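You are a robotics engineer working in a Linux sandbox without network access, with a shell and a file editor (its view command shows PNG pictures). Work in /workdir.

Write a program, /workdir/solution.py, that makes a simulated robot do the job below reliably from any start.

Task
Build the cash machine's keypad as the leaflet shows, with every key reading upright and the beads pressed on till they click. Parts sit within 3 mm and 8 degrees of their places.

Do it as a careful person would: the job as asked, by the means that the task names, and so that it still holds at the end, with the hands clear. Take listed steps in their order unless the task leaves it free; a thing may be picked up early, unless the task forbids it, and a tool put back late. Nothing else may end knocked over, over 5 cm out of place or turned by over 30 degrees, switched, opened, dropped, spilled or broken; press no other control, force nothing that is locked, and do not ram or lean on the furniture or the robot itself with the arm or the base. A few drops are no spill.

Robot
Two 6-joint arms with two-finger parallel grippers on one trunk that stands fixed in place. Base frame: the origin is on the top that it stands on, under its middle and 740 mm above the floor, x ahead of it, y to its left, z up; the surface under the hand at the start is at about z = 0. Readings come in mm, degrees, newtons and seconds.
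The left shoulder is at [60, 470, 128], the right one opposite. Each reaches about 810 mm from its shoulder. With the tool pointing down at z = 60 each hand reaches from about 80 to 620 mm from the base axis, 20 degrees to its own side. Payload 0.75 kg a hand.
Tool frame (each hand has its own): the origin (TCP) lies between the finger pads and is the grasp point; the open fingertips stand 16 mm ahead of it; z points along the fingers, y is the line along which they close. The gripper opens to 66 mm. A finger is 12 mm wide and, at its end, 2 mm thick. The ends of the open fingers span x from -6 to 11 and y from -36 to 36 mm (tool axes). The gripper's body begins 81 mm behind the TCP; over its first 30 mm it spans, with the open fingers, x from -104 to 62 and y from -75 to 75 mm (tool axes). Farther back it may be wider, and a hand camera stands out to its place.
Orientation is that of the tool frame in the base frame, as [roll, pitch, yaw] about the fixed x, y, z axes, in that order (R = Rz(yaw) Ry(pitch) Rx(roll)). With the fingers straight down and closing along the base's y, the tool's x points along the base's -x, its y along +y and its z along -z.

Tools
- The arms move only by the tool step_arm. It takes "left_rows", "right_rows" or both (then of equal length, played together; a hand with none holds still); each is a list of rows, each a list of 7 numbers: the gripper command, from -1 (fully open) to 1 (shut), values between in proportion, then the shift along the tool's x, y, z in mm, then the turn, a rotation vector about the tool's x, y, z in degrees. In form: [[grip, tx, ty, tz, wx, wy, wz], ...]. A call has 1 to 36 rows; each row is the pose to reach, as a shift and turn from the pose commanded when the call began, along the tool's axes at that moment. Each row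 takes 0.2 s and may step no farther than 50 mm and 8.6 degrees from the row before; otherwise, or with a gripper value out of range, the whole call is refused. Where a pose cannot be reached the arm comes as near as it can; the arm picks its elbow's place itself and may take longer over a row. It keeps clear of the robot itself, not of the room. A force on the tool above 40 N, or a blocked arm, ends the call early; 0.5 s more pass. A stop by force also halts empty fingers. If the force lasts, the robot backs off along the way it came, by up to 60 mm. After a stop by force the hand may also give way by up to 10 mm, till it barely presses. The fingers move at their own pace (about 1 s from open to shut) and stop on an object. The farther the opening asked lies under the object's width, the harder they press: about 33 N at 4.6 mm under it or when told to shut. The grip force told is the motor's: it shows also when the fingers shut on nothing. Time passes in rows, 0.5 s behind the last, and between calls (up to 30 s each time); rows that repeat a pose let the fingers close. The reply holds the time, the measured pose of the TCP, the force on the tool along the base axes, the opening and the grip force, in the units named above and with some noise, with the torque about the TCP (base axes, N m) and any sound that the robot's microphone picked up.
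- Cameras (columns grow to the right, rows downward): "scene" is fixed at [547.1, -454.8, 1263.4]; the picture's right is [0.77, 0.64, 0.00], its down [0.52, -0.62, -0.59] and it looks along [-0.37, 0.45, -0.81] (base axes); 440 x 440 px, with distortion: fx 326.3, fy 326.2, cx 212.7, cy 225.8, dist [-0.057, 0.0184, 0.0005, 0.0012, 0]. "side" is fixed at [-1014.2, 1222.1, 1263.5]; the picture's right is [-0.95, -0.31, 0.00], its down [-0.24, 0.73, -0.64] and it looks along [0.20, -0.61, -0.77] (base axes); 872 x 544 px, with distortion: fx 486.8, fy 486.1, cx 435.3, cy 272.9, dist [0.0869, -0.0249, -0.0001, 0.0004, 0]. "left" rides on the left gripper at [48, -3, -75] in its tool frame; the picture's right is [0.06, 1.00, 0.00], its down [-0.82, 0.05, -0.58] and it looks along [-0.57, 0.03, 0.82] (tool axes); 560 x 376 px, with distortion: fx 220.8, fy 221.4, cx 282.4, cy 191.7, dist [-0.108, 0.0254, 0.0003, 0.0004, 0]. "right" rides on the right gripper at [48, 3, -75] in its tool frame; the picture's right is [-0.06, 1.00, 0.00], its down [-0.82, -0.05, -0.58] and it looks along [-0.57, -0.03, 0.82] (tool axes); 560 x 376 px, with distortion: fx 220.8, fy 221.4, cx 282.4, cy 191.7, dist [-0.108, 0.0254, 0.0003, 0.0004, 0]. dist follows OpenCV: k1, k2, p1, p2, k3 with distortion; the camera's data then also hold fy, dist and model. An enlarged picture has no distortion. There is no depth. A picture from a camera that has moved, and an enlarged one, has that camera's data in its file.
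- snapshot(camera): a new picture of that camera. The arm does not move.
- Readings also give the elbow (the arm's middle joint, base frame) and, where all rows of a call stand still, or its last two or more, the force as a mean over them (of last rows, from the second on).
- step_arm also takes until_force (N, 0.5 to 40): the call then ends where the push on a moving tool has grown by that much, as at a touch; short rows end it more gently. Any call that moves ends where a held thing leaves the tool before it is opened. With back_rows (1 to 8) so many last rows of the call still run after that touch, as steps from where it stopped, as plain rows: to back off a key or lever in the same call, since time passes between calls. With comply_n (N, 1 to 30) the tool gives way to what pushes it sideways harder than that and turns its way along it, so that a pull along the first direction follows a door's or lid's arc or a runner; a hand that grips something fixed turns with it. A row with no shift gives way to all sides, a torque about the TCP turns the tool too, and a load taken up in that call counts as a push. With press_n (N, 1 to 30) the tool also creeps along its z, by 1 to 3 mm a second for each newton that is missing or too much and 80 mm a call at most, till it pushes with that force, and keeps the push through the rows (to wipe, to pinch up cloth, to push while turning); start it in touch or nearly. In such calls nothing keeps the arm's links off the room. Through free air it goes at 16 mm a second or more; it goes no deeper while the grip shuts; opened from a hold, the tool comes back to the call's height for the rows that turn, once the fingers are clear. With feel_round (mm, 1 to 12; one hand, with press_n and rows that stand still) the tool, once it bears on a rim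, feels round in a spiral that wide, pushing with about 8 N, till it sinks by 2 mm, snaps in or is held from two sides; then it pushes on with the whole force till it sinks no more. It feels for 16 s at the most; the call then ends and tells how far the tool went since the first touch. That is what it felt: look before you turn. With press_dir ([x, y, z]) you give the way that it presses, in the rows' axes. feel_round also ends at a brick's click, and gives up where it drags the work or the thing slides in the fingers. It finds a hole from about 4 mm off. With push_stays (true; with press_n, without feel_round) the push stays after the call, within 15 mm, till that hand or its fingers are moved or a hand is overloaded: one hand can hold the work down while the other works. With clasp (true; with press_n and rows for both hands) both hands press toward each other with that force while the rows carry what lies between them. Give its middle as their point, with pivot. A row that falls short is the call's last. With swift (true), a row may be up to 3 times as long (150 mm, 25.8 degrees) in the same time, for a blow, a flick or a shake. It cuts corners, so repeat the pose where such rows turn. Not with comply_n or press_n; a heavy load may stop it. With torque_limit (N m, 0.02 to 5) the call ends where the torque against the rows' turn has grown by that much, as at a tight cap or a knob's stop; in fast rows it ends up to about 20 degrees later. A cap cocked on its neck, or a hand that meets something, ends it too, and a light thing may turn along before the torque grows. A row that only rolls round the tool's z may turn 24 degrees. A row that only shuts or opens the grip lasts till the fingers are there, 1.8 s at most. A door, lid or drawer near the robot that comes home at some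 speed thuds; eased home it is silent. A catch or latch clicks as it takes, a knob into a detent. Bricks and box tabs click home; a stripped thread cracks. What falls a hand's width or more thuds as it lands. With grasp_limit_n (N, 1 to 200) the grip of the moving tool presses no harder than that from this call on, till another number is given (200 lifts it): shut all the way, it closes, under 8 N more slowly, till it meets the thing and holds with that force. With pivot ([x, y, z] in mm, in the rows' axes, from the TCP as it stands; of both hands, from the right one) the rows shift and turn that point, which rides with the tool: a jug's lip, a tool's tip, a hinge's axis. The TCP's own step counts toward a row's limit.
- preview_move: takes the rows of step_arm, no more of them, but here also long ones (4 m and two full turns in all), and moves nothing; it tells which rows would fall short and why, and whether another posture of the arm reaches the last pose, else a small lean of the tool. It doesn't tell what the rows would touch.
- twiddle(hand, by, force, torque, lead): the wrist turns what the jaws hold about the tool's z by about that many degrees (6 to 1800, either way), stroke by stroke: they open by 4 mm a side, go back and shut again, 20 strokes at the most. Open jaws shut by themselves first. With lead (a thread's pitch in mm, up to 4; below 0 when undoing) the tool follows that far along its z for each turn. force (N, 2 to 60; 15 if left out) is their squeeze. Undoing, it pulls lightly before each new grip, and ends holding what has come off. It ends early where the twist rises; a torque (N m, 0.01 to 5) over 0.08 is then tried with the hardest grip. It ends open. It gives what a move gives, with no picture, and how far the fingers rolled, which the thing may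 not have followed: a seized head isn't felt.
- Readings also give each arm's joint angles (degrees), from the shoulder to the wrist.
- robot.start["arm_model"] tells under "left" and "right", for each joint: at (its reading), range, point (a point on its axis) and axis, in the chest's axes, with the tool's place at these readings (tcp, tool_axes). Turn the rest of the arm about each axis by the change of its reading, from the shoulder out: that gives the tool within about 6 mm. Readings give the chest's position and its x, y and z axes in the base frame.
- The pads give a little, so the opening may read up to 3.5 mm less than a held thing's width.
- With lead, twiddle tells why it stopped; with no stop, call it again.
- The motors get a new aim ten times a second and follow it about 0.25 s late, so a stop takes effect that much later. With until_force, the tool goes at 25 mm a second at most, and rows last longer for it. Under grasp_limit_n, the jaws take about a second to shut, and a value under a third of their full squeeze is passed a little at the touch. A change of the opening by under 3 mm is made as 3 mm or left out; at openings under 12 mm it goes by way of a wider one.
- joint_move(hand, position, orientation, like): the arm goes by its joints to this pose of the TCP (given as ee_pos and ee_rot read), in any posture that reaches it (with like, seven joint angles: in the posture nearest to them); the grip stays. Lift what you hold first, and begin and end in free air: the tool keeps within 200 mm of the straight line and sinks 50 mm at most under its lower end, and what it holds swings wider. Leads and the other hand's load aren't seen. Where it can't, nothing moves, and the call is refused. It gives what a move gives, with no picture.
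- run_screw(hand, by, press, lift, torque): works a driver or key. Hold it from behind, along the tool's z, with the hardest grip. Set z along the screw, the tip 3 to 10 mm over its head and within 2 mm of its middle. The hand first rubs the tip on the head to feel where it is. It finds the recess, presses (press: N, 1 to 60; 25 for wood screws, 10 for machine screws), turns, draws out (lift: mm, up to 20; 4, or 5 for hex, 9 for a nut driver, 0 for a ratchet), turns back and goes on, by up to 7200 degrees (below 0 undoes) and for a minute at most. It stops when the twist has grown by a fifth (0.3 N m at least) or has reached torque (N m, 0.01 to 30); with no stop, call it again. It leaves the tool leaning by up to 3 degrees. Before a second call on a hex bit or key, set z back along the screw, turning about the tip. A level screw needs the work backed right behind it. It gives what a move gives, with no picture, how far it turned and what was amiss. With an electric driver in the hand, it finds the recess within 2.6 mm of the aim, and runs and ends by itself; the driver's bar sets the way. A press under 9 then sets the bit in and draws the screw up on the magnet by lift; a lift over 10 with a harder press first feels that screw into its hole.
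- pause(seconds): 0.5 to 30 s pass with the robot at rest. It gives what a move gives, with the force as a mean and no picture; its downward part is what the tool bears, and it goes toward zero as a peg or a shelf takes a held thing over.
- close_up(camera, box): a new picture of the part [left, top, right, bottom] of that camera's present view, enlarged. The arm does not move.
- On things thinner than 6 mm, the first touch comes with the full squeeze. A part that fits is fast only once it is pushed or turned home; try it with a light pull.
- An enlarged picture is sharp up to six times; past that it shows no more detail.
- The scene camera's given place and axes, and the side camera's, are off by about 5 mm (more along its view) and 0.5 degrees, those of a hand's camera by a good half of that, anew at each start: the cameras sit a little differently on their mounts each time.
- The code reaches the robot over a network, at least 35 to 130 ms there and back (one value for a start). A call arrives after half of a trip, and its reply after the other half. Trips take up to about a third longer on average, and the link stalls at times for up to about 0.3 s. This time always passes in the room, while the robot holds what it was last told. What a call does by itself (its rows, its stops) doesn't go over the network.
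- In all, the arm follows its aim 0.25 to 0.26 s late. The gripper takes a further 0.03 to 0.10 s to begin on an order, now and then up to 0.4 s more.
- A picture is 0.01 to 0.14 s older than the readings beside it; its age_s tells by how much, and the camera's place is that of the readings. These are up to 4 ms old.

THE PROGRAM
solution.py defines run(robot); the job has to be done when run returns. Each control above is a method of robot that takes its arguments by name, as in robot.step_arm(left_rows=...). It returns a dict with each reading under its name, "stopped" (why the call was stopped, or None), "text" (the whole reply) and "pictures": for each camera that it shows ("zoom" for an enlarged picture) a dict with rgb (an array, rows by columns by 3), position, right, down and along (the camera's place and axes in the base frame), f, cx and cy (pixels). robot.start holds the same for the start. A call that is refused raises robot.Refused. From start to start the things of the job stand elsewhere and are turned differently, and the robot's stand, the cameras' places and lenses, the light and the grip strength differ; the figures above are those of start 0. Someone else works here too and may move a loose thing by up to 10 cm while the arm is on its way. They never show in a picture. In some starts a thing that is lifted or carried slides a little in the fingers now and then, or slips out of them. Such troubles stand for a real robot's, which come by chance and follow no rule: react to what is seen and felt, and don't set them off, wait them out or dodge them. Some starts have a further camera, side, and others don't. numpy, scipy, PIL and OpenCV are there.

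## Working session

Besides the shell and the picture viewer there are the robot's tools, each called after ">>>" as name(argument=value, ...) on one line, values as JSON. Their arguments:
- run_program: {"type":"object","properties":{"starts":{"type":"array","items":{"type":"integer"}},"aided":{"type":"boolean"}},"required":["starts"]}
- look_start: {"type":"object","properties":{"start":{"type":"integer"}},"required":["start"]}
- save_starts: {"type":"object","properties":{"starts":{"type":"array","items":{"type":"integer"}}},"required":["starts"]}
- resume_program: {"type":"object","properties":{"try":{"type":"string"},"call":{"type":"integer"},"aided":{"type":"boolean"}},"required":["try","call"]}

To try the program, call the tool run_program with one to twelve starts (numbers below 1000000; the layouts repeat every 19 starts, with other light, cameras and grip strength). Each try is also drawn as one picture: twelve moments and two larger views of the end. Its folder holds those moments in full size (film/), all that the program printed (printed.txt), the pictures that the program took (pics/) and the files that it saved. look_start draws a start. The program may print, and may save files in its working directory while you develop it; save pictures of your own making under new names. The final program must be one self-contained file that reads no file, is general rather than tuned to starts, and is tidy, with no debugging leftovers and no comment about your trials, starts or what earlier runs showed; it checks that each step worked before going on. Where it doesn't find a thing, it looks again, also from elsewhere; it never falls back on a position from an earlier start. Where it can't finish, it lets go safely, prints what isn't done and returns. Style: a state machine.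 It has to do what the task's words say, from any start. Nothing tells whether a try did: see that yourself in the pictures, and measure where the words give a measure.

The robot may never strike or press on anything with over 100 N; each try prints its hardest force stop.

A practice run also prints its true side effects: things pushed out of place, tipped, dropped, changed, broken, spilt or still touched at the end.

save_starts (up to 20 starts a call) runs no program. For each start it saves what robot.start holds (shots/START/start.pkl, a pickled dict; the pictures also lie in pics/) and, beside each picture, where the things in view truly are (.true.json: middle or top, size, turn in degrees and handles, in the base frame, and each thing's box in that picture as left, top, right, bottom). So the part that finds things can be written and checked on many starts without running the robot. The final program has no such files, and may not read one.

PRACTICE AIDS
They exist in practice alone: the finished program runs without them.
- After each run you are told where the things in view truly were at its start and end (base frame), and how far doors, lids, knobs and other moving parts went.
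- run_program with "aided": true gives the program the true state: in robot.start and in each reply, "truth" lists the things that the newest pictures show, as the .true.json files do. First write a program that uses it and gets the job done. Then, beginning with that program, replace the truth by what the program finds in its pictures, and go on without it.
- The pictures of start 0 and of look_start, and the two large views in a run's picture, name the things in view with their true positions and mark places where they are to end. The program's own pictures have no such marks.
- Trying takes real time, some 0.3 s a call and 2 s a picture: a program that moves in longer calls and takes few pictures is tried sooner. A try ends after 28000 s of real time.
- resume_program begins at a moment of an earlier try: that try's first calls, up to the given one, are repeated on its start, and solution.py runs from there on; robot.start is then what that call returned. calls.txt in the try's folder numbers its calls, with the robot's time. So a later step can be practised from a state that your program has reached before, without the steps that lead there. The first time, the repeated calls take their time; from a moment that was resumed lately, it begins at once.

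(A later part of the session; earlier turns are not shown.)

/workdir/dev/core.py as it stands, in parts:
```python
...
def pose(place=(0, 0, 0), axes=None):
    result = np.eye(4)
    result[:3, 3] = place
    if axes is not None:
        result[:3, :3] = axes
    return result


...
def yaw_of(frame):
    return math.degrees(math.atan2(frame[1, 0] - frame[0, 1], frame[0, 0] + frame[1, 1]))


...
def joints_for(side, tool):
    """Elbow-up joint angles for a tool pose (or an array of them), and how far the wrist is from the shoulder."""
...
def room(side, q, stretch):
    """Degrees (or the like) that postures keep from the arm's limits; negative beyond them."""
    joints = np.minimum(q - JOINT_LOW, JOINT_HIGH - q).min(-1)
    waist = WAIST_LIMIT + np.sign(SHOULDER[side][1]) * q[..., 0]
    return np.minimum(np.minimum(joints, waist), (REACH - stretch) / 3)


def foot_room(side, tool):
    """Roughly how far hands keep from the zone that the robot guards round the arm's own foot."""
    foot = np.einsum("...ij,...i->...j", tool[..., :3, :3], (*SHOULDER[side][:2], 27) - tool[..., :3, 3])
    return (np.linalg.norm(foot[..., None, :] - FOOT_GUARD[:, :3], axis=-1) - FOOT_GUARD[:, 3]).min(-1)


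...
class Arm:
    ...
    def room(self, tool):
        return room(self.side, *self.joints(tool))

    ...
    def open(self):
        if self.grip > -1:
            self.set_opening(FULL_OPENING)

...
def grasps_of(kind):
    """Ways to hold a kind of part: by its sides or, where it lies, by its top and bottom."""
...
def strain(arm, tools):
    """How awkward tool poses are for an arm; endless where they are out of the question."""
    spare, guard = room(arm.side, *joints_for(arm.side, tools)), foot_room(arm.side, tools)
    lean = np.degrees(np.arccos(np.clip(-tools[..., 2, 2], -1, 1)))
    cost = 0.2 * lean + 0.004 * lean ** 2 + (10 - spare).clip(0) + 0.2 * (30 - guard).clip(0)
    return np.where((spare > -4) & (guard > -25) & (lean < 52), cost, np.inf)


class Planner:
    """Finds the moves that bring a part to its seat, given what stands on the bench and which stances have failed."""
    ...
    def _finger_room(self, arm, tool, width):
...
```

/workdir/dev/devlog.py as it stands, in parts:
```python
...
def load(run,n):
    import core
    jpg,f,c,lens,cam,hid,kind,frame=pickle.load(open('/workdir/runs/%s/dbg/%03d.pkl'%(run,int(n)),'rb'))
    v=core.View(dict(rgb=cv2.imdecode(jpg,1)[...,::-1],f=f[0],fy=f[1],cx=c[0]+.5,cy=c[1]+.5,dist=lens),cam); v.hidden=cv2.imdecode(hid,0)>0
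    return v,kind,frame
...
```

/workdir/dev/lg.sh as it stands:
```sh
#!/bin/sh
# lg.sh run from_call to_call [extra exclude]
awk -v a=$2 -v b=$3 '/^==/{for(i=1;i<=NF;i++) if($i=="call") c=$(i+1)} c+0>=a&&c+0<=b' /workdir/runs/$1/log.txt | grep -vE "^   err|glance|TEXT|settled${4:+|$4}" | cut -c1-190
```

```bash
cd /workdir; cat src/k_grasp.py src/i_plan.py src/b_kin.py
```

```text
# ---------------------------------------------------------------- planning grasps

STEEPEST_PUT = 40


@dataclass(eq=False)
class Grasp:
    """The tool's pose in a part's frame, the width between the fingers, and the lean from the part's axis."""
    tool: np.ndarray
    width: float
    lean: float
    cost: float


@dataclass(eq=False)
class Stance:
    """A way for an arm to take or leave a part that has the pose frame; gap is the fingers' room on each side."""
    arm: Arm
    grasp: Grasp
    frame: np.ndarray
    gap: float
    cost: float

    @property
    def tool(self):
        return self.frame @ self.grasp.tool

    @property
    def opening(self):
        return min(self.grasp.width + 2 * self.gap, FULL_OPENING)


@dataclass
class Move:
    """One carry of a part: to its seat, or to a free spot from which it can go on."""
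    pick: Stance
    put: Stance
    cost: float
    final: bool


def grasps_at(tip, axis, width, leans, cost, backs=(0, 2.5), down=-Z):
    """Grasps with the fingertips at a point of a part, closing along an axis, leaning about it from the way down."""
    grasps = []
    for closing, lean, back in itertools.product((axis, -axis), sorted({*leans, *np.negative(leans)}), backs):
        along = turn(closing * lean) @ down
        tool = pose(tip - (TIP + back) * along, np.c_[np.cross(closing, along), closing, along])
        grasps.append(Grasp(tool, width, math.copysign(round(angle(along, -Z)), lean), cost + 2 * back))
    return grasps


@functools.cache
def grasps_of(kind):
    """Ways to hold a kind of part: by its sides or, where it lies, by its top and bottom."""
    half, leans = HALF[kind], (0, 10, 20, 30, 40, 50, 60, 90, 130)
    if kind == "frame":
        webs = 2 * (KEY_PITCH - HALF["key"][0] - PLAY)
        return [grasp for seat, axis, cost in (("5", X, 4), ("5", Y, 4), ("6", X, 0))
                for grasp in grasps_at((0, KEY_SEATS[seat][1], -1.5), axis, webs, (0, 8, 16), cost, (0, 1))]
    if kind == "stick":
        grasps = grasps_at(-Z, Y, 18, leans[:5], 0)
        grasps += [grasp for y in (-3, 3) for grasp in grasps_at((0, y, -4.5), X, 30, (62,), 10, (0,)) if y * grasp.tool[1, 2] < 0]
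    elif kind == "bead":
        grasps = [grasp for yaw in range(0, 180, 30) for grasp in grasps_at(-2.5 * Z, turn(Z * yaw) @ X, 17, leans[:8], 0)]
    else:
        grasps = [grasp for axis in (X, Y) for grasp in grasps_at(0.5 * Z, axis, 2 * half @ axis, leans, 0.3 * (half @ axis - half[1]))]
    heights = np.concatenate(SOLIDS[kind])[:, 2]
    for down in (Y, -Y) if kind == "stick" else (X, -X, Y, -Y):
        grasps += grasps_at(Z * (heights.max() + heights.min()) / 2, Z, np.ptp(heights), (0, 15, 30), 15, (0,), down)
    return grasps


def symmetries(kind):
    """Turns of a part after which it looks and fits the same."""
    yaws = range(0, 360, {"bead": 30, "switch": 90}.get(kind, 360))
    return [pose(axes=turn(X * flip) @ turn(Z * yaw)) for flip in ((0, 180) if kind == "bead" else (0,)) for yaw in yaws]


def strain(arm, tools):
    """How awkward tool poses are for an arm; endless where they are out of the question."""
    spare, guard = room(arm.side, *joints_for(arm.side, tools)), foot_room(arm.side, tools)
    lean = np.degrees(np.arccos(np.clip(-tools[..., 2, 2], -1, 1)))
    cost = 0.2 * lean + 0.004 * lean ** 2 + (10 - spare).clip(0) + 0.2 * (30 - guard).clip(0)
    return np.where((spare > -4) & (guard > -25) & (lean < 52), cost, np.inf)


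class Planner:
    """Finds the moves that bring a part to its seat, given what stands on the bench and which stances have failed."""

    def __init__(self, arms, bench, part, failed=(), caution=1.0):
        self.arms, self.bench, self.part, self.failed = arms, bench, part, failed
        self.terrain = bench.terrain(part, caution)
        self.checked = {}

    def stance(self, arm, grasp, frame):
        """The stance with the most room for the fingers, or None if the hand does not fit or reach there."""
        tool = frame @ grasp.tool
        key = (arm.side, grasp.width, *np.round(tool[:3], 2).ravel())
        if key not in self.checked:
            self.checked[key] = self._finger_room(arm, tool, grasp.width)
        if self.checked[key] is None:
            return None
        gap, cost = self.checked[key]
        cost += 25 * sum(other.arm is arm and norm(step_to(other.tool, tool)) < 14 for other in self.failed)
        return Stance(arm, grasp, frame, gap, cost + float(strain(arm, tool)))

    def _finger_room(self, arm, tool, width):
        way = [tool @ pose(-Z * back) for back in (0, 6, 13, 22, STANDOFF)]
        body = np.concatenate([apply(frame, hand_points(width + 10)[1]) for frame in way[::4]])
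        tight = next((cost for spread, cost in ((14, 0), (7, 8)) if self.terrain.clearance(body, spread) > spread / 2), None)
        if tight is None:
            return None
        for gap, spread, cost in ((7, 5, 0), (5, 3, 2), (4, 2, 5), (3, 1, 10)):
            tips = np.concatenate([apply(frame, hand_points(min(width + 2 * gap, FULL_OPENING))[0]) for frame in way]
                                  + [apply(tool, hand_points(width)[0])])
            clearance = self.terrain.clearance(tips, spread)
            if clearance > 0.9:
                spare = min(arm.room(frame) for frame in (tool, way[-1], shifted(tool, STANDOFF * Z)))
                if spare > 1.5 and arm.clears_foot(way[::-1]):
                    return gap, tight + cost + 2 * max(3 - clearance, 0) + max(6 - spare, 0)
                return None
        return None

    def stances(self, frames, steepest=180):
        """All stances at a part in one of these poses."""
        grasps = [grasp for grasp in grasps_of(self.part.kind) if abs(grasp.lean) <= steepest]
        tools = np.array([grasp.tool for grasp in grasps])
        found = [self.stance(arm, grasps[index], frame) for arm in self.arms for frame in frames
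                 for index in np.flatnonzero(strain(arm, frame @ tools) < np.inf)]
        return [stance for stance in found if stance]

    def move(self, seat):
        """The best next move of the part toward a seat (None: only stand it upright), or None."""
        picks = self.stances([self.part.pose @ symmetry for symmetry in symmetries(self.part.kind)])
        puts = [] if seat is None else self.stances([shifted(seat, Z)], steepest=30)
        for put in puts:
            put.cost += 0.02 * put.grasp.lean ** 2 + 2 * put.grasp.cost
        by_grasp = {(put.arm, put.grasp): put for put in puts}
        moves = [Move(pick, put, pick.cost + put.cost, True) for pick in picks
                 if (put := by_grasp.get((pick.arm, pick.grasp)))]
        best = min(moves, key=lambda move: move.cost, default=None)
        if not picks or self.part.kind == "frame" or (best and best.cost < 35 + min(put.cost for put in puts)):
            return best
        anyhow = [Stance(arm, grasp, None, 0, grasp.cost) for arm in self.arms for grasp in grasps_of(self.part.kind)]
        onward = puts or [stance for stance in anyhow if stance.grasp.lean == 0]
        upright = [pick for pick in picks if abs(pick.grasp.lean) <= 62]
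        staged = self._staged(upright, onward, [np.eye(3)])
        if best or staged:
            return min(filter(None, (best, staged)), key=lambda move: move.cost)
        lying = [turn(way * 90) for way in (X, -X, Y, -Y)][:2 if self.part.kind == "stick" else 4]
        return self._staged(picks, [stance for stance in anyhow if 50 <= abs(stance.grasp.lean) <= 62], lying)

    def _free_spots(self, attitudes):
        """Poses on open mat in which the part could be left."""
        (near, right), (far, left) = self.bench.mat
        spots = [(x, y, 0) for x in np.arange(near + 20, far - 19, 20.0) for y in np.arange(right + 20, left - 19, 20.0)]
        spots = np.array(spots)[self.terrain.heights(np.array(spots), 24) <= MAT_TOP]
        points, frames = load_points(self.part.kind), []
        for attitude, yaw in itertools.product(attitudes, range(0, 360, 30 if len(attitudes) == 1 else 90)):
            axes = turn(Z * yaw) @ attitude
            turned = points @ axes.T
            free = self.terrain.heights(spots[:, None] + turned, 8).max(1) <= MAT_TOP
            frames += [pose(spot + Z * (MAT_TOP - turned[:, 2].min()), axes) for spot in spots[free]]
        return np.array(frames).reshape(-1, 4, 4)

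    def _tipped(self, grasp, attitude):
        """Change of a part's pose in which it is put down tipped, to fall level, where the hand would lean too far."""
        excess = abs(grasp.lean) - STEEPEST_PUT
        if excess <= 0 or attitude[2, 2] < 1:
            return np.eye(4)
        axes = turn(grasp.tool[:3, 1] * -math.copysign(excess, grasp.lean))
        points = SOLIDS[self.part.kind][0]
        return pose(Z * (points[:, 2].min() - (points @ axes[2]).min()), axes)

    def _staged(self, picks, onward, attitudes):
        """The best move to a free spot at which one of the onward stances can take the part up."""
        frames = self._free_spots(attitudes)
        picks, onward = cheapest(picks, 40), cheapest(onward, 40)
        if not (picks and onward and len(frames)):
            return None
        tips = [self._tipped(pick.grasp, attitudes[0]) for pick in picks]
        first = np.array([pick.cost + pick.grasp.cost + strain(pick.arm, frames @ (tip @ pick.grasp.tool))
                          for pick, tip in zip(picks, tips)])
        second = np.array([stance.cost + strain(stance.arm, frames @ stance.grasp.tool) for stance in onward])
        extra = 25 + 0.02 * np.linalg.norm(frames[:, :3, 3] - self.part.place, axis=1)
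        extra += 8 * (self.terrain.heights(frames[:, :3, 3], 40) > MAT_TOP)
        total, best = first.min(0) + second.min(0) + extra, None
        for index in np.argsort(total)[:400]:
            if total[index] == np.inf or (best and total[index] > best.cost - 3):
                break
            frame = frames[index]
            puts = [(picks[k].cost + picks[k].grasp.cost + put.cost, picks[k], put) for k in np.argsort(first[:, index])[:3]
                    if first[k, index] < np.inf and (put := self.stance(picks[k].arm, picks[k].grasp, frame @ tips[k]))]
            takes = [onward[k].cost + take.cost for k in np.argsort(second[:, index])[:3]
                     if puts and second[k, index] < np.inf and (take := self.stance(onward[k].arm, onward[k].grasp, frame))]
            if takes:
                cost, pick, put = min(puts, key=lambda option: option[0])
                if best is None or cost + min(takes) + extra[index] < best.cost:
                    best = Move(pick, put, cost + min(takes) + extra[index], False)
        return best


def cheapest(stances, count):
    """So many of the cheapest stances that differ in arm or grasp, taken in turn from each arm and lean."""
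    groups = {}
    for stance in sorted(stances, key=lambda stance: stance.cost + stance.grasp.cost):
        groups.setdefault((stance.arm, stance.grasp.lean), {}).setdefault(stance.grasp, stance)
    turns = itertools.zip_longest(*(group.values() for group in groups.values()))
    return [stance for row in turns for stance in row if stance][:count]


@functools.cache
def load_points(kind):
    """Points all over a part."""
    return np.concatenate([box_points(solid.min(0), solid.max(0), 12) for solid in SOLIDS[kind]])

# ---------------------------------------------------------------- planning ways and viewpoints

TRAVEL_FLOOR, UNKNOWN_FLOOR = 30.0, 130.0
STANDOFF = 40.0


@functools.lru_cache(maxsize=256)
def hand_points(opening):
    """Points on the fingertips, and on the rest of the hand."""
    return (finger_points(opening, (0, 3, 6, 10, 15, 21, 28)),
            np.concatenate([finger_points(opening, (36, 45, 55, 66, 78)), HAND_BODY]))


def route(arm, goal, terrain, load, floor):
    """Legs of a joint path that keeps the hand and its load just over the terrain, or None."""
    points = np.concatenate([*hand_points(arm.opening), load])
    end = arm.joints(goal)[0]
    count = int(max(np.abs(end - arm.q)[:3].max() / 1.3, np.abs(end - arm.q)[3:].max() / 6)) + 3
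    readings = [tool_at(arm.side, q) for q in np.linspace(arm.q, end, count)]
    errors = np.linspace(arm.calibration.error(readings[0]), arm.calibration.error(readings[-1]), count)
    tools = np.array([nudged(reading, error) for reading, error in zip(readings, errors)])
    tools[:, 2, 3] = np.linspace(tools[0, 2, 3], tools[-1, 2, 3], count)
    strides = [norm(step[3:5]) + norm(step[:3]) for step in map(step_to, tools[1:], tools)]
    way = np.r_[0, np.cumsum(strides)]
    bulge = np.sin(np.linspace(0, np.pi, count))[:, None].clip(0) ** 0.7
    inward = unit((SHOULDER[arm.side] - tools[count // 2, :3, 3]) * (1, 1, 0))
    for spread, margin in ((12, 11), (7, 7), (3, 3)):
        ways = []
        for detour in (0 * X, -45 * X, 45 * X, 50 * inward, -100 * X, 120 * inward):
            places = tools[:, :3, 3] + bulge * detour
            swept = np.einsum("nij,mj->nmi", tools[:, :3, :3], points) + places[:, None]
            need = places[:, 2] + np.maximum(margin - terrain.clearance(swept, spread, floor), 0)
            lift = (need - places[:, 2] - 0.8 * np.abs(way[:, None] - way)).max(1).clip(0)
            places[:, 2] += lift
            ways.append((lift.max() + 0.3 * norm(detour), places))
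        for _, places in sorted(ways, key=lambda option: option[0]):
            readings = np.array([nudged(pose(place, tool[:3, :3]), -error) for place, tool, error in zip(places, tools, errors)])
            path, stretch = joints_for(arm.side, readings)
            rooms, guards = room(arm.side, path, stretch), foot_room(arm.side, readings)
            least = min(0.0, rooms[0] if places[0, 2] < tools[0, 2, 3] + 1 else 0.0) - 0.7
            if rooms.min() > least and guards.min() > min(20, *foot_room(arm.side, tools[[0, -1]])) - 6 \
                    and np.abs(np.diff(path, axis=0)).max() < 45:
                legs = [list(np.linspace(arm.q, path[0], 5)[1:]), list(path[1:]), list(np.linspace(path[-1], end, 5)[1:])]
                if places[-1, 2] < tools[-1, 2, 3] + 4:
                    legs[1:] = [legs[1] + [end]]
                return legs if places[0, 2] > tools[0, 2, 3] + 4 else legs[1:]
    return None


def viewpoints(arms, point, terrain, toward=None, busy=None):
    """Arms and tool poses from which a camera sees the point well, the best first.
    The camera lies in the direction toward, or steeply above."""
    options = []
    for arm, yaw, lean in itertools.product(arms, range(0, 360, 30), (-20, 0, 20, 35)):
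        axes = turn(Z * yaw) @ turn(Y * -lean) @ DOWN
        for aside, distance in ((0, 75), (-50, 70), (40, 75), (0, 125), (-70, 120), (-100, 190), (0, 200)):
            tool = pose(point - axes @ (aside, 0, distance), axes)
            q, stretch = joints_for(arm.side, tool)
            if room(arm.side, q, stretch) > 0 and foot_room(arm.side, tool) > 25:
                sight = apply(tool, arm.mount[:3, 3]) - point
                off = abs(angle(sight, Z) - 20) if toward is None else angle(sight, toward)
                cost = off + 0.12 * norm(sight) + 0.05 * np.abs(q - arm.q).max() + 0.1 * abs(lean)
                options.append((cost + (0 if arm is busy else 12), arm, tool))
    points = np.concatenate(hand_points(FULL_OPENING))
    for _, arm, tool in sorted(options, key=lambda option: option[0]):
        ray = np.linspace(point + 10 * Z, apply(tool, arm.mount[:3, 3]), 12)[3:]
        if terrain.clearance(apply(tool, points), 12, TRAVEL_FLOOR) > 14 and terrain.clearance(ray, 0) > 0 \
                and arm.room(tool) > 2:
            yield arm, tool

# ---------------------------------------------------------------- arm kinematics

SHOULDER = {"left": np.array([60.0, 470, 128]), "right": np.array([60.0, -470, 128])}
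UPPER_ARM = np.array([60.0, 0, 300])
FOREARM = 300.0
HAND = 199.7
REACH = 597.0
JOINT_LOW = np.array([-120.0, -80, 5, -100, 12, -171])
JOINT_HIGH = np.array([120.0, 66, 165, 100, 122, 171])
JOINT_STIFFNESS = np.array([5000.0, 5000, 6200, 3000, 3000, 3000])
WAIST_LIMIT = 75.0
FOOT_GUARD = np.array([(0.0, 0, 2, 124), (-76, 0, -141, 152), (0, 34, -51, 153), (0, -34, -51, 153)])
DOWN = np.diag([-1.0, 1, -1])
FLANGE = turn(Y * -90) @ DOWN


def links(side, q):
    """Axis and a point on it for each joint, and the tool's pose."""
    waist = turn(Z * q[0])
    elbow = SHOULDER[side] + waist @ turn(Y * q[1]) @ UPPER_ARM
    forearm = waist @ turn(Y * (q[1] + q[2] - 90))
    wrist = elbow + forearm[:, 0] * FOREARM
    rolled = forearm @ turn(X * q[3])
    axes = rolled @ turn(Y * q[4]) @ turn(X * q[5]) @ FLANGE
    joints = [(Z, SHOULDER[side]), (waist[:, 1], SHOULDER[side]), (waist[:, 1], elbow),
              (forearm[:, 0], wrist), (rolled[:, 1], wrist), (axes[:, 2], wrist)]
    return joints, pose(wrist + HAND * axes[:, 2], axes)


def tool_at(side, q):
    return links(side, q)[1]


def joints_for(side, tool):
    """Elbow-up joint angles for a tool pose (or an array of them), and how far the wrist is from the shoulder."""
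    x, y, z = np.moveaxis(tool[..., :3, 3] - HAND * tool[..., :3, 2] - SHOULDER[side], -1, 0)
    upper, stretch = norm(UPPER_ARM), np.sqrt(x * x + y * y + z * z)
    span = np.clip(stretch, 20.0, upper + FOREARM - 1e-3)
    waist, rise = np.arctan2(y, x), np.arctan2(z, np.hypot(x, y))
    at_shoulder = np.arccos((upper ** 2 + span ** 2 - FOREARM ** 2) / (2 * upper * span))
    pitch = np.arccos((FOREARM ** 2 + span ** 2 - upper ** 2) / (2 * FOREARM * span)) - rise
    shoulder = np.pi / 2 - rise - at_shoulder - math.atan2(UPPER_ARM[0], UPPER_ARM[2])
    rows = np.moveaxis(tool[..., :3, :3] @ FLANGE.T, (-2, -1), (0, 1))
    outward, across = np.cos(waist) * rows[0] + np.sin(waist) * rows[1], np.cos(waist) * rows[1] - np.sin(waist) * rows[0]
    along, up = np.cos(pitch) * outward - np.sin(pitch) * rows[2], np.sin(pitch) * outward + np.cos(pitch) * rows[2]
    angles = (waist, shoulder, pitch + np.pi / 2 - shoulder,
              np.arctan2(across[0], -up[0]), np.arccos(np.clip(along[0], -1, 1)), np.arctan2(along[1], along[2]))
    return np.degrees(np.stack(angles, -1)), stretch


def room(side, q, stretch):
    """Degrees (or the like) that postures keep from the arm's limits; negative beyond them."""
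    joints = np.minimum(q - JOINT_LOW, JOINT_HIGH - q).min(-1)
    waist = WAIST_LIMIT + np.sign(SHOULDER[side][1]) * q[..., 0]
    return np.minimum(np.minimum(joints, waist), (REACH - stretch) / 3)


def foot_room(side, tool):
    """Roughly how far hands keep from the zone that the robot guards round the arm's own foot."""
    foot = np.einsum("...ij,...i->...j", tool[..., :3, :3], (*SHOULDER[side][:2], 27) - tool[..., :3, 3])
    return (np.linalg.norm(foot[..., None, :] - FOOT_GUARD[:, :3], axis=-1) - FOOT_GUARD[:, 3]).min(-1)
```

```bash
cd /workdir; grep -c preview runs/019_start13/calls.txt; grep -n preview runs/019_start13/calls.txt | head -5 | cut -c1-200; dev/lg.sh 019_start13 0 9999 "refit|plate|pic" | grep -B2 -A1 "NO MOVE" | head -8; ls runs/019_start13/ck | sort -n | tail -12 | tr '\n' ' '; cat dev/runner.py dev/x1.py; ls runs/019_start13/pics | tail -3
```

```text
24
453:453 612.3 s preview_move
454:454 612.3 s preview_move
455:455 612.4 s preview_move
456:456 612.5 s preview_move
457:457 612.5 s preview_move
CHECK 4 1 [0.2 0.0 -0.7 0.6 0.4 -0.0]
== CHOOSE 4 call 604 t 810 cpu 78
NO MOVE 5 [array([ 201.12084163, -471.88637258,   10.5064289 ])]
== SURVEY 5 call 604 t 810 cpu 79
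--
  found key 5 [201.2 -471.9 10.5] yaw 2.78 tilt 0.00
== CHOOSE 5 call 749 t 1039 cpu 101
NO MOVE 5 [array([ 201.21913363, -471.92973075,   10.50557716])]
547.pkl 549.pkl 562.pkl 571.pkl 586.pkl 596.pkl 604.pkl 749.pkl 889.pkl 1019.pkl 1163.pkl 1317.pkl import os,sys,pickle,gzip,traceback,json,shutil
def run(robot,resume=None):
    from devlog import D,Wrap,log
    import core
    D.f=open('log.txt','w'); w=Wrap(robot)
    try:
        if resume:
            job,state,D.calls=pickle.load(gzip.open('/workdir/runs/%s/ck/%d.pkl'%resume))
            job.hands.robot=w
            for a in job.hands.arms: a.robot=w
            job.run(state)
        else: core.Job(w).run()
    except Exception: traceback.print_exc(file=D.f); traceback.print_exc()
    import resource; log('END calls',D.calls,'t',D.t,'MB',resource.getrusage(0).ru_maxrss//1024)
import os,sys,pickle,gzip,traceback
from devlog import D,Wrap,log
from core import *
def run(robot):
    D.f=open('log.txt','w'); w=Wrap(robot)
    job,state,D.calls=pickle.load(gzip.open('/workdir/runs/016_start0/ck/193.pkl'))
    job.hands.robot=w
    for a in job.hands.arms: a.robot=w; a.clicked=False
    job.failed=[]; job.losses=0; job.clicked=set(); job.stance=None; job.scout.rounds=1
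    job.hold=Hold(job.hands,job.part,job.move.pick,job.in_hand); job.hold.in_hand=job.in_hand
    try:
        arm,hold=job.arm,job.hold; hover=Z*8
        hold.carry(shifted(job.bench.base@seat_of(job.step),hover+4*Z))
        seat=job.line_up(hover)
        def go(path,speed=4):
            aims=arm.with_lead(arm.paced(path,speed)); arm.send(aims+[aims[-1],path[-1]])
        top=hold.tool_for(shifted(seat,22*Z))
        rad=unit((arm.tool[:3,3]-SHOULDER[arm.side])*(1,1,0)); A=np.array([rad,np.cross(Z,rad),Z])
        for k in range(24):
            arm.slide(top,6); arm.slide(top,6); up=A@step_to(arm.tool,top)[3:]
            r=norm((arm.reading[:3,3]-SHOULDER[arm.side])[:2])
            if k%2: q=arm.q+np.eye(6)[1]*np.degrees(8/r); path=[q]
            else: path=arm.line(shifted(arm.tool,-8*Z))
            go(path); e=A@(apply(arm.reading,TIP*Z)-apply(tool_at(arm.side,path[-1]),TIP*Z))
            log('A',k%2,'up',up,'err',e,'q',(arm.q-path[-1])*10)
        for ratio in (0,1,2):
            floor=hold.tool_for(shifted(seat,np.array([28,0,3.])))
            arm.slide(shifted(floor,8*Z)); arm.slide(shifted(floor,8*Z)); go(arm.line(shifted(floor,-2*Z)))
            J,T=links(arm.side,arm.q); tip=apply(T,TIP*Z)
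            lever=np.array([np.cross(a,tip-p)@-Z for a,p in J]); start=arm.aim.copy(); p0=tip
            w=lever*np.array([0,1,ratio,0,0,0]); w=np.degrees(w/(w@lever))
            for d in (5,10,15,20,25,30):
                aim=start+w*d; arm.send([aim,aim,aim])
                J,T=links(arm.side,arm.q); tip=apply(T,TIP*Z)
                tau=np.array([np.cross(a,tip-p)@arm.force for a,p in J])/1000
                log('B',ratio,d,'F',A@arm.force,'tip',A@(tip-p0),'dq*10',(aim-arm.q)*10,'tau',tau)
                if arm.force[2]>19: break
            arm.send(list(np.linspace(arm.aim,start,4)[1:]))
    except Exception: traceback.print_exc(file=D.f)
996_right.png
997_zoom.json
997_zoom.png
```

```bash
cd /workdir; cat src/h_bench.py
```

```text
# ---------------------------------------------------------------- the bench seen from above

class Chart:
    """A grid of cells over the bench; rows run along x."""

    LOW, HIGH = np.array([-60.0, -700]), np.array([760.0, 700])

    def __init__(self, cell):
        self.cell = cell
        self.shape = tuple(((self.HIGH - self.LOW) / cell).astype(int))

    def spots(self, cells):
        return self.LOW + self.cell * np.asarray(cells, float)

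    def cells(self, points):
        return np.round((np.asarray(points)[..., :2] - self.LOW) / self.cell).astype(int)

    def fill(self, image, points, value):
        cv2.fillConvexPoly(image, cv2.convexHull(self.cells(points)[:, ::-1].astype(np.int32)), value)

    def mask(self, *hulls):
        image = np.zeros(self.shape, np.uint8)
        for points in hulls:
            self.fill(image, points, 1)
        return image > 0

    def share(self, views, height, mask_of, screens=()):
        """For each cell, the share of the views that show mask_of(view) at that height over it."""
        total, weight = np.zeros((2,) + self.shape, np.float32)
        spots = self.spots(np.moveaxis(np.indices(self.shape), 0, -1))
        for view in views:
            rise = view.eye[2] - height
            distance = np.sqrt(((spots - view.eye[:2]) ** 2).sum(-1) + rise ** 2)
            near = distance < 1.7 * rise
            points = np.c_[spots[near], np.full(near.sum(), height)]
            uv = view.project(points)
            clear = view.free(uv) & (view.local(points)[:, 2] > 0.5 * distance[near])
            clear &= lookup(view.cover(*screens).astype(np.float32), uv) < 0.5
            trust = clear * (rise / distance[near]) ** 4
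            total[near] += trust * lookup(mask_of(view).astype(np.float32), uv)
            weight[near] += trust
        return total / (weight + 1e-3)


def find_mat(views, chart):
    """Low and high corner of the mat, or None."""
    green = morph(chart.share(views, MAT_TOP, lambda view: view.colours.mat) > 0.5, cv2.MORPH_OPEN, 3)
    if green.sum() * chart.cell ** 2 < 40000:
        return None
    spots = chart.spots(np.argwhere(green))
    limits = np.percentile(spots, [0.1, 99.9], axis=0)
    for axis, end, reach in itertools.product((0, 1), (0, 1), (6.0, 3.0)):
        ends = np.c_[limits, [MAT_TOP] * 2]
        ends[:, axis] = limits[end, axis]
        side = segment(*ends, np.eye(3)[axis] * (2 * end - 1), RISE, 4.0)
        moves = []
        for view in views:
            if (view.eye[axis] - limits[end, axis]) * (2 * end - 1) < 30:
                design, miss, found, _ = find_edges(view, np.eye(4), side, reach)
                found &= np.abs(design[:, 3 + axis]) > 0.6
                moves += list(miss[found] / design[found, 3 + axis])
        if len(moves) > 10:
            limits[end, axis] += np.median(moves)
    return limits


def find_plate(views, chart, card, holes, edges_of, heights):
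    """Fit of a card plate as large as the frame, with or without the key holes, in a chart of card colour."""
    reach = int(145 / chart.cell)
    spots = np.moveaxis(np.indices((2 * reach + 1,) * 2) - reach, 0, -1) * chart.cell
    padded = cv2.copyMakeBorder(card, *(reach,) * 4, cv2.BORDER_CONSTANT)
    guesses = []
    for yaw in range(-180, 180, 6):
        local = spots @ turn(Z * yaw)[:2, :2]
        outside = (np.abs(local) - HALF["frame"][:2]).max(-1)
        in_holes = np.any([(np.abs(local - seat[:2]) < HALF[kind_of(name)][:2] - 2).all(-1)
                           for name, seat in KEY_SEATS.items()], 0)
        body, rim = (outside < 0) & ~in_holes, (outside > 0) & (outside < 14)
        pattern = body / body.sum() - rim / rim.sum() + (-1 if holes else 1) * in_holes / in_holes.sum()
        score = cv2.matchTemplate(padded, pattern.astype(np.float32), cv2.TM_CCORR)
        guesses.append((score.max(), yaw, chart.spots(np.unravel_index(score.argmax(), score.shape))))
    _, yaw, spot = max(guesses, key=lambda guess: guess[0])
    views = sorted(views, key=lambda view: -view.free(view.project(apply(flat(*spot, 20), BASE_SOLID * 0.7))).sum()
                   * view.scale((*spot, 20)))[:5]
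    fits = [fit_edges(views, flat(*spot, height, yaw + half_turn), edges_of, (0.1, 0.1, 5, 6, 6, 0.4), (9, 5, 3, 1.5))
            for half_turn in (0, 180) for height in heights]
    return max(fits, key=lambda fit: fit.support)


def bright_card(view):
    colours = view.colours
    card = colours.warm & ~colours.yellow & ~colours.red & ~view.hidden
    return card & (colours.light > 0.7 * np.percentile(colours.light[card], 85)) if card.any() else card


def coloured(view):
    """Pixels that are neither mat nor table; the grey round the switch's red button counts with it."""
    colours = view.colours
    red = morph(colours.red & ~view.hidden, cv2.MORPH_OPEN, 1)
    return colours.warm | colours.lime | colours.black | morph(red, cv2.MORPH_DILATE, 5 * view.focal[0] / view.eye[2])


class Bench:
    """What is known of the bench. Its frame is the robot's, made square and level with the mat's ruling."""

    LEAFLET_GAP, LEAFLET_HALF, LEAFLET_SLOPE, LEAFLET_TOP = 38.0, 215.0, 1.88, 275.0

    def __init__(self):
        self.lines = None
        self.mat = None
        self.base = None
        self.parts = []
        self.chart = Chart(2.0)
        self.unexplained = np.zeros(self.chart.shape, bool)
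        self.clutter = np.zeros(self.chart.shape, np.float32)

    def anchor(self, views, grids):
        """Places the mat's heavy lines where the read camera poses put them on average."""
        phases = [np.exp(2j * np.pi * (view.eye[:2] - grid[0][:2, 3] + grid[2]) / (5 * GRID))
                  for view, grid in zip(views, grids) if grid and None not in grid[2]]
        if phases:
            self.lines = np.angle(np.sum(phases, 0)) / (2 * np.pi) * 5 * GRID

    def register(self, arm, reading, view, grid):
        """Corrects a view's camera and the arm's calibration by the mat's ruling; returns whether it could."""
        expected = arm.calibration.true(reading) @ arm.mount
        view.camera = expected
        if grid is None or self.lines is None:
            return False
        camera, covariance, heavy = grid[0].copy(), grid[1], grid[2]
        doubt = moved_covariance(arm.calibration.doubt(reading), expected[:3, 3] - reading[:3, 3]) + covariance
        for axis in range(2):
            offset = camera[axis, 3] + self.lines[axis] - expected[axis, 3]
            nearest = wrap(offset, GRID)
            counted = nearest if heavy[axis] is None else wrap(offset - heavy[axis], 5 * GRID)
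            sure = doubt[3 + axis, 3 + axis] < 1.5 ** 2
            if sure and abs(counted - nearest) > 1:
                arm.calibration.loosen()
                return False
            if heavy[axis] is None and not sure:
                return False
            camera[axis, 3] = expected[axis, 3] + counted
        surprise = step_to(camera, expected)
        if surprise @ np.linalg.solve(doubt, surprise) > 60:
            arm.calibration.loosen()
            return False
        tool = camera @ inverse(arm.mount)
        arm.calibration.learn(reading, tool, moved_covariance(covariance, tool[:3, 3] - camera[:3, 3]))
        view.camera = arm.calibration.true(reading) @ arm.mount
        return True

    def top_plate(self):
        """Pose and edges of the frame if it is seated, else of the base; and the seated parts that stand above it."""
        frame = self.part("frame")
        if frame is None or not frame.seated:
            return self.base, base_edges, []
        return frame.pose, frame_edges, [solid for part in self.parts if part.seated and part.place[2] > frame.place[2] + 1
                                         for solid in part.solids()]

    def fit_plate(self, views, screens, prior, reaches):
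        """Fit of the keypad's top plate to those of its edges that the screens do not hide, or None."""
        plate, edges_of, standing = self.top_plate()
        views = [view.masked(morph(view.cover(*screens, *standing), cv2.MORPH_DILATE, 0.5 * view.scale(plate[:3, 3])))
                 for view in views]
        fit = fit_edges(views, plate, edges_of, prior, reaches)
        log('   plate', fit.support, fit.seen, step_to(fit.pose, plate))  #dbg
        show(views[0], 'base' if edges_of is base_edges else 'frame', fit.pose)  #dbg
        return fit if fit.support > 0.6 and fit.seen > 0.1 else None

    def register_by_plate(self, arm, view, screens):
        """Corrects a view's camera and the arm's calibration by the keypad's edges; returns whether it could."""
        fit = self.fit_plate([view], screens, (0.5, 0.5, 0.5, 3, 3, 1.5), (5, 3, 1.5, 1.0))
        if fit is None or fit.support < 0.7 or fit.seen < 0.2:
            return False
        tool = self.top_plate()[0] @ inverse(fit.pose) @ arm.tool
        covariance = 9 * moved_covariance(fit.covariance, tool[:3, 3] - fit.pose[:3, 3])
        if norm(step_to(tool, arm.tool)) > 2:
            arm.calibration.loosen()
        arm.calibration.learn(arm.reading, tool, covariance)
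        view.camera = arm.tool @ arm.mount
        return True

    def part(self, name):
        return next((part for part in self.parts if part.name == name), None)

    def work_area(self, margin):
        (near, right), (far, left) = self.mat
        return self.chart.mask(np.array([(x, y) for x in (50, far + margin) for y in (right - margin, left + margin)]))

    def map_plates(self, views):
        """Finds the mat and the base if they are not known yet, and the frame while it is loose."""
        if self.mat is None:
            self.mat = find_mat(views, self.chart)
            if self.mat is None:
                return
        coarse = Chart(4.0)
        card = coarse.share(views, BASE_TOP - 3, bright_card) * self.work_area(35)[::2, ::2][:coarse.shape[0]]
        frame = self.part("frame")
        if not (frame and frame.seated):
            free = card if self.base is None else card * ~coarse.mask(apply(self.base, BASE_SOLID))
            fit = find_plate(views, coarse, free, True, frame_edges, (FRAME_RACK + 3, MAT_TOP + 3))
            self.parts = [part for part in self.parts if part is not frame]
            if fit.support > 0.5:
                self.parts.append(Part("frame", fit.pose, "frame"))
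                card *= ~coarse.mask(*self.parts[-1].solids())
        if self.base is None:
            fit = find_plate(views, coarse, card, False, base_edges, (BASE_TOP,))
            if fit.support > 0.65:
                self.base = flat(*fit.pose[:2, 3], BASE_TOP, yaw_of(fit.pose))

    def map_loose_things(self, views):
        """Charts where small things lie, and how high the large ones may be."""
        plates = [apply(self.base, BASE_SOLID)] + [part.solids()[0] for part in self.parts if part.kind == "frame"]
        shares = [self.chart.share(views, height, coloured, plates) for height in (8, 19)]
        filled = morph(np.maximum(*shares) > 0.6, cv2.MORPH_CLOSE, 2) & (self.fixed_heights(self.chart) < 9)
        filled &= ~morph(self.chart.mask(*plates), cv2.MORPH_DILATE, 2)
        large = morph(filled, cv2.MORPH_OPEN, 14) & ~self.work_area(-25)
        for _ in range(4):
            large = morph(large, cv2.MORPH_DILATE, 1) & filled | large
        depth = cv2.distanceTransform(large.astype(np.uint8), cv2.DIST_L2, 3) * self.chart.cell
        self.clutter = np.where(large, np.minimum(18 + 2.0 * depth, 125), 0).astype(np.float32)
        self.unexplained = morph(filled & ~large & self.work_area(70), cv2.MORPH_OPEN, 1)
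        for part in self.parts:
            self.explain(part)

    def suspect(self, points):
        """Marks the bench under some points as taken by something unknown."""
        self.unexplained |= self.chart.mask(points) & (self.fixed_heights(self.chart) <= MAT_TOP)

    def explain(self, part):
        covered = self.chart.mask(*part.solids())
        self.unexplained &= ~morph(covered, cv2.MORPH_DILATE, 4)
        self.unexplained &= morph(self.unexplained, cv2.MORPH_OPEN, 2) | ~morph(covered, cv2.MORPH_DILATE, 10)

    def carve(self, view):
        """Clears the unexplained cells through which a view shows bare mat or table."""
        cells = np.argwhere(self.unexplained)
        spots = self.chart.spots(cells)
        points = np.c_[spots, self.ground(spots) + 5]
        uv, colours = view.project(points), view.colours
        table = colours.grey & ~morph(coloured(view), cv2.MORPH_DILATE, 4) & (colours.light < 250)
        bare = np.zeros(view.shape, bool)
        for mask, darkest in ((colours.mat, 0.4), (table, 0.7)):
            if mask.any():
                bare |= mask & (colours.light > darkest * np.median(colours.light[mask]))
        bare = morph(bare, cv2.MORPH_OPEN, 2)
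        near = np.linalg.norm(points - view.eye, axis=1) < 1.4 * view.eye[2]
        self.unexplained[tuple(cells[near & view.free(uv) & (lookup(bare.astype(np.float32), uv) > 0.5)].T)] = False

    def leads(self):
        """Middles of the unexplained patches, with their radii."""
        depth = cv2.distanceTransform(self.unexplained.astype(np.uint8), cv2.DIST_L2, 5)
        depth, leads = blur(depth, 1.0) * self.chart.cell, []
        while depth.max() > 3.0:
            row, column = np.unravel_index(depth.argmax(), depth.shape)
            leads.append((self.chart.spots((row, column)), float(depth.max())))
            cv2.circle(depth, (int(column), int(row)), int(max(depth.max() + 8, 15) / self.chart.cell), 0, -1)
        return leads

    def ground(self, spot):
        """Height of the mat or the table at a spot, or at several."""
        return MAT_TOP * ((spot[..., :2] > self.mat[0]) & (spot[..., :2] < self.mat[1])).all(-1)

    def levels(self, point):
        """Heights of the flat grounds on which a part near a point may lie, the likeliest first."""
        local = np.abs(apply(inverse(self.base), point)[:2]) - HALF["frame"][:2]
        framed = any(part.seated and part.kind == "frame" for part in self.parts)
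        bench = [self.ground(point), MAT_TOP - self.ground(point)]
        keypad = [BASE_TOP + FRAME_THICKNESS, BASE_TOP] if framed else [BASE_TOP, BASE_TOP - POCKET_DEPTH]
        return bench if local.max() > 15 else bench[:1] + keypad[:1] if local.max() > 0 else keypad

    def fixed_heights(self, chart):
        """Height chart of the robot's own feet, the mat, the leaflet and the base with its jig."""
        heights = np.zeros(chart.shape, np.float32)
        if self.base is not None:
            (near, right), (far, left) = self.mat
            chart.fill(heights, np.array([(near, right), (near, left), (far, right), (far, left)]), MAT_TOP)
            rows, columns = (chart.LOW[axis] + chart.cell * np.arange(chart.shape[axis]) for axis in range(2))
            wedge = np.clip((rows - far - self.LEAFLET_GAP) * self.LEAFLET_SLOPE, 0, self.LEAFLET_TOP)
            np.maximum(heights, wedge[:, None] * (np.abs(columns - self.base[1, 3]) < self.LEAFLET_HALF), out=heights)
            chart.fill(heights, apply(self.base, CORNERS * (85, 111, 0)), BASE_TOP - 8)
            chart.fill(heights, apply(self.base, BASE_SOLID), BASE_TOP)
            chart.fill(heights, apply(self.base, POCKET_MIDDLE + CORNERS * (*POCKET_HALF, 0)), BASE_TOP - POCKET_DEPTH)
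            for peg in PEGS:
                chart.fill(heights, apply(self.base, peg + ring(4, 0)), BASE_TOP + PEG_HEIGHT)
        for foot in SHOULDER.values():
            chart.fill(heights, foot + ring(108, 0, 24), 35)
            chart.fill(heights, foot + ring(68, 0, 24), 170)
        chart.fill(heights, ring(52, 0, 24), 25)
        chart.fill(heights, ring(36, 0, 24), 900)
        return heights

    def terrain(self, without=None, caution=1.0):
        """All that stands on the bench but one part; with less caution the large things are taken to be lower."""
        chart = Chart(1.0)
        heights = self.fixed_heights(chart)
        others = np.maximum(self.clutter * caution, self.unexplained * np.float32(30 * (caution > 0)))
        np.maximum(heights, cv2.resize(others, chart.shape[::-1], interpolation=cv2.INTER_NEAREST), out=heights)
        things = np.zeros_like(heights)
        solids = [solid for part in self.parts if part is not without for solid in part.solids()]
        for solid in sorted(solids, key=lambda solid: solid[:, 2].max()):
            chart.fill(things, solid, float(solid[:, 2].max()))
        return Terrain(chart, np.maximum(heights, things))


class Terrain:
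    """The height of whatever stands on each spot of the bench."""

    def __init__(self, chart, heights):
        self.chart = chart
        self._spread = {0: heights}

    def heights(self, points, spread):
        """Greatest height within so many millimetres of each point."""
        if spread not in self._spread:
            self._spread[spread] = cv2.dilate(self._spread[0], disc(spread))
        cells = np.clip(self.chart.cells(points), 0, np.array(self.chart.shape) - 1)
        return self._spread[spread][cells[..., 0], cells[..., 1]]

    def clearance(self, points, spread, floor=0.0):
        return (points[..., 2] - np.maximum(self.heights(points, spread), floor)).min(-1)
```

```bash
cd /workdir/dev; cat > ck.py <<'E'
import sys,pickle,gzip; sys.path.insert(0,'/workdir/dev')
from core import *
class Mock:
    class Refused(Exception): pass
    def preview_move(s,**k): return {'text':'all rows fine'}
def ck(run,call):
    job,state,_=pickle.load(gzip.open('/workdir/runs/%s/ck/%d.pkl'%(run,call)))
    job.hands.robot=Mock()
    for a in job.hands.arms: a.robot=job.hands.robot
    return job,state
np.set_printoptions(precision=1,suppress=True,linewidth=170)
E
cat > q1.py <<'E'
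from ck import *
job,st=ck('019_start13',596)
part=job.bench.part('5'); print(part.place,yaw_of(part.pose))
P=Planner(job.hands.arms,job.bench,part)
arm=job.hands.arms[1]
for g in grasps_of('key'):
    t=part.pose@g.tool; q,s=joints_for('right',t)
    if g.cost<1 and abs(g.lean)<=60: print(g.lean,t[:3,2],t[:3,0],'q',q,'room %.1f foot %.0f'%(room('right',q,s),foot_room('right',t)),'strain %.0f'%strain(arm,t),P._finger_room(arm,t,g.width))
print([ (p.name,p.place) for p in job.bench.parts if not p.seated]); print(job.bench.mat, job.bench.base[:3,3])
E
python3 q1.py; sed -n 595,625p ../runs/019_start13/calls.txt | head -30 | cut -c1-60 | paste - - -
```

```text
[ 201.1 -471.9   10.5] 2.8220349256509967
-60.0 [ 0.  -0.9 -0.5] [-0.   0.5 -0.9] q [ 54.5  14.4 147.3 -33.8  74.9 168.3] room 2.7 foot -34 strain inf None
-50.0 [ 0.  -0.8 -0.6] [-0.   0.6 -0.8] q [ 50.8   4.8 150.4 -33.1  69.8 162.6] room 8.4 foot -35 strain inf None
-40.0 [ 0.  -0.6 -0.8] [-0.   0.8 -0.6] q [ 45.5  -4.8 153.3 -31.5  64.8 154.9] room 11.7 foot -35 strain inf None
-30.0 [ 0.  -0.5 -0.9] [-0.   0.9 -0.5] q [ 37.9 -13.8 155.6 -28.2  59.8 144.2] room 9.4 foot -36 strain inf None
-20.0 [ 0.  -0.3 -0.9] [-0.   0.9 -0.3] q [ 27.6 -21.4 157.3 -22.3  54.9 129.4] room 7.7 foot -35 strain inf None
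-10.0 [ 0.  -0.2 -1. ] [-0.   1.  -0.2] q [ 14.3 -26.5 158.2 -12.7  50.9 109.7] room 6.8 foot -35 strain inf None
0.0 [-0.  0. -1.] [-0.  1.  0.] q [ -0.8 -27.9 158.3   0.   49.6  86.4] room 6.7 foot -34 strain inf None
10.0 [-0.   0.2 -1. ] [-0.   1.   0.2] q [-15.4 -25.3 157.5  12.1  51.6  63.9] room 7.5 foot -33 strain inf None
20.0 [-0.   0.3 -0.9] [-0.   0.9  0.3] q [-27.6 -19.5 155.9  20.9  55.9  46. ] room 9.1 foot -32 strain inf None
30.0 [-0.   0.5 -0.9] [-0.   0.9  0.5] q [-36.8 -11.7 153.6  26.1  61.   32.9] room 11.4 foot -31 strain inf None
40.0 [-0.   0.6 -0.8] [-0.   0.8  0.6] q [-43.5  -2.9 150.9  29.   66.2  23.6] room 14.1 foot -29 strain inf None
50.0 [-0.   0.8 -0.6] [-0.   0.6  0.8] q [-48.2   6.4 147.7  30.5  71.5  16.9] room 17.3 foot -27 strain inf None
60.0 [-0.   0.9 -0.5] [-0.   0.5  0.9] q [-51.4  15.6 144.4  31.3  76.7  11.8] room 20.6 foot -26 strain inf None
-60.0 [-0.   0.9 -0.5] [ 0.  -0.5 -0.9] q [ -51.4   15.6  144.4   31.3   76.7 -168.2] room 2.8 foot -26 strain inf None
-50.0 [-0.   0.8 -0.6] [ 0.  -0.6 -0.8] q [ -48.2    6.4  147.7   30.5   71.5 -163.1] room 7.9 foot -27 strain inf None
-40.0 [-0.   0.6 -0.8] [ 0.  -0.8 -0.6] q [ -43.5   -2.9  150.9   29.    66.2 -156.4] room 14.1 foot -29 strain inf None
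-30.0 [-0.   0.5 -0.9] [ 0.  -0.9 -0.5] q [ -36.8  -11.7  153.6   26.1   61.  -147.1] room 11.4 foot -31 strain inf None
-20.0 [-0.   0.3 -0.9] [ 0.  -0.9 -0.3] q [ -27.6  -19.5  155.9   20.9   55.9 -134. ] room 9.1 foot -32 strain inf None
-10.0 [-0.   0.2 -1. ] [ 0.  -1.  -0.2] q [ -15.4  -25.3  157.5   12.1   51.6 -116.1] room 7.5 foot -33 strain inf None
0.0 [-0.  0. -1.] [ 0. -1. -0.] q [ -0.8 -27.9 158.3   0.   49.6 -93.6] room 6.7 foot -34 strain inf None
10.0 [ 0.  -0.2 -1. ] [ 0.  -1.   0.2] q [ 14.3 -26.5 158.2 -12.7  50.9 -70.3] room 6.8 foot -35 strain inf None
20.0 [ 0.  -0.3 -0.9] [ 0.  -0.9  0.3] q [ 27.6 -21.4 157.3 -22.3  54.9 -50.6] room 7.7 foot -35 strain inf None
30.0 [ 0.  -0.5 -0.9] [ 0.  -0.9  0.5] q [ 37.9 -13.8 155.6 -28.2  59.8 -35.8] room 9.4 foot -36 strain inf None
40.0 [ 0.  -0.6 -0.8] [ 0.  -0.8  0.6] q [ 45.5  -4.8 153.3 -31.5  64.8 -25.1] room 11.7 foot -35 strain inf None
50.0 [ 0.  -0.8 -0.6] [ 0.  -0.6  0.8] q [ 50.8   4.8 150.4 -33.1  69.8 -17.4] room 14.6 foot -35 strain inf None
60.0 [ 0.  -0.9 -0.5] [ 0.  -0.5  0.9] q [ 54.5  14.4 147.3 -33.8  74.9 -11.7] room 17.7 foot -34 strain inf None
-60.0 [ 0.9  0.  -0.5] [-0.5 -0.  -0.9] q [-166.3   11.4  182.4   13.    46.6  176.5] room -46.3 foot -65 strain inf None
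-50.0 [ 0.8  0.  -0.6] [-0.6 -0.  -0.8] q [-157.3  -37.9  185.    15.3   81.5 -169.2] room -37.3 foot -56 strain inf None
-40.0 [ 0.6  0.  -0.8] [-0.8 -0.  -0.6] q [-73.1 -79.1 182.1  41.2  71.1 -87.8] room -17.1 foot -46 strain inf None
-30.0 [ 0.5  0.  -0.9] [-0.9 -0.  -0.5] q [-12.2 -63.5 176.6  12.   38.4 -22.5] room -11.6 foot -35 strain inf None
-20.0 [ 0.3  0.  -0.9] [-0.9 -0.  -0.3] q [ -4.7 -49.6 170.6   4.   39.2 -10.2] room -5.6 foot -24 strain inf None
-10.0 [ 0.2  0.  -1. ] [-1.  -0.  -0.2] q [ -2.1 -38.1 164.4   1.2  43.7  -5.7] room 0.6 foot -12 strain 20 None
0.0 [-0.  0. -1.] [-1. -0.  0.] q [ -0.8 -27.9 158.3   0.   49.6  -3.6] room 6.7 foot -1 strain 10 None
10.0 [-0.2 -0.  -1. ] [-1.  -0.   0.2] q [ -0.  -18.3 152.3  -0.6  56.   -2.5] room 12.7 foot 9 strain 7 None
20.0 [-0.3 -0.  -0.9] [-0.9 -0.   0.3] q [  0.5  -9.3 146.4  -0.9  62.8  -1.8] room 18.6 foot 19 strain 8 None
30.0 [-0.5 -0.  -0.9] [-0.9 -0.   0.5] q [  0.8  -0.5 140.8  -1.1  69.7  -1.4] room 24.2 foot 24 strain 11 None
40.0 [-0.6 -0.  -0.8] [-0.8 -0.   0.6] q [  1.    7.9 135.5  -1.2  76.6  -1.1] room 29.5 foot 26 strain 15 None
50.0 [-0.8 -0.  -0.6] [-0.6 -0.   0.8] q [  1.2  16.  130.4  -1.3  83.5  -0.9] room 34.6 foot 28 strain 20 None
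60.0 [-0.9 -0.  -0.5] [-0.5 -0.   0.9] q [  1.3  23.9 125.8  -1.3  90.3  -0.8] room 31.7 foot 29 strain inf None
-60.0 [-0.9 -0.  -0.5] [ 0.5  0.  -0.9] q [  1.3  23.9 125.8  -1.3  90.3 179.2] room -8.2 foot 29 strain inf None
-50.0 [-0.8 -0.  -0.6] [ 0.6  0.  -0.8] q [  1.2  16.  130.4  -1.3  83.5 179.1] room -8.1 foot 28 strain inf None
-40.0 [-0.6 -0.  -0.8] [ 0.8  0.  -0.6] q [  1.    7.9 135.5  -1.2  76.6 178.9] room -7.9 foot 26 strain inf None
-30.0 [-0.5 -0.  -0.9] [ 0.9  0.  -0.5] q [  0.8  -0.5 140.8  -1.1  69.7 178.6] room -7.6 foot 24 strain inf None
-20.0 [-0.3 -0.  -0.9] [ 0.9  0.  -0.3] q [  0.5  -9.3 146.4  -0.9  62.8 178.2] room -7.2 foot 19 strain inf None
-10.0 [-0.2 -0.  -1. ] [ 1.   0.  -0.2] q [ -0.  -18.3 152.3  -0.6  56.  177.5] room -6.5 foot 9 strain inf None
0.0 [-0.  0. -1.] [ 1.  0. -0.] q [ -0.8 -27.9 158.3   0.   49.6 176.4] room -5.4 foot -1 strain inf None
10.0 [ 0.2  0.  -1. ] [1.  0.  0.2] q [ -2.1 -38.1 164.4   1.2  43.7 174.3] room -3.3 foot -20 strain 26 None
20.0 [ 0.3  0.  -0.9] [0.9 0.  0.3] q [ -4.7 -49.6 170.6   4.   39.2 169.8] room -5.6 foot -45 strain inf None
30.0 [ 0.5  0.  -0.9] [0.9 0.  0.5] q [-12.2 -63.5 176.6  12.   38.4 157.5] room -11.6 foot -69 strain inf None
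40.0 [ 0.6  0.  -0.8] [0.8 0.  0.6] q [-73.1 -79.1 182.1  41.2  71.1  92.2] room -17.1 foot -93 strain inf None
50.0 [ 0.8  0.  -0.6] [0.6 0.  0.8] q [-157.3  -37.9  185.    15.3   81.5   10.8] room -37.3 foot -112 strain inf None
60.0 [ 0.9  0.  -0.5] [0.5 0.  0.9] q [-166.3   11.4  182.4   13.    46.6   -3.5] room -46.3 foot -118 strain inf None
[('7', array([ 202. , -212.8,   14.8])), ('confirm', array([ 211.8, -427.9,   17.9])), ('5', array([ 201.1, -471.9,   10.5])), ('9', array([481.3,  24.1,  18.5])), ('cancel', array([341.2, 189. ,  18.5])), ('6', array([434.3, 253. ,  18.5])), ('4', array([333. , -42.2,  44.5])), ('8', array([235.2, 145. ,  18.5]))]
[[ 217.3 -499.6]
 [ 496.7  279.5]] [ 332.2 -109.7   32. ]
595 794.6 s step_arm	596 796.9 s step_arm	597 797.1 s snapshot
598 797.2 s close_up	599 802.2 s step_arm	600 806.7 s step_arm
601 808.3 s step_arm	602 809.6 s step_arm	603 809.7 s snapshot
604 809.9 s close_up	605 815.7 s step_arm	606 817.1 s step_arm
607 818.5 s step_arm	608 821.5 s step_arm	609 821.5 s snapshot
610 823.3 s step_arm	611 823.4 s snapshot	612 825.2 s step_arm
613 825.3 s snapshot	614 827.1 s step_arm	615 827.1 s snapshot
616 829.8 s step_arm	617 829.8 s snapshot	618 831.6 s step_arm
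619 831.7 s snapshot	620 833.6 s step_arm	621 833.7 s snapshot
622 835.5 s step_arm	623 835.5 s snapshot	624 838.8 s step_arm
```

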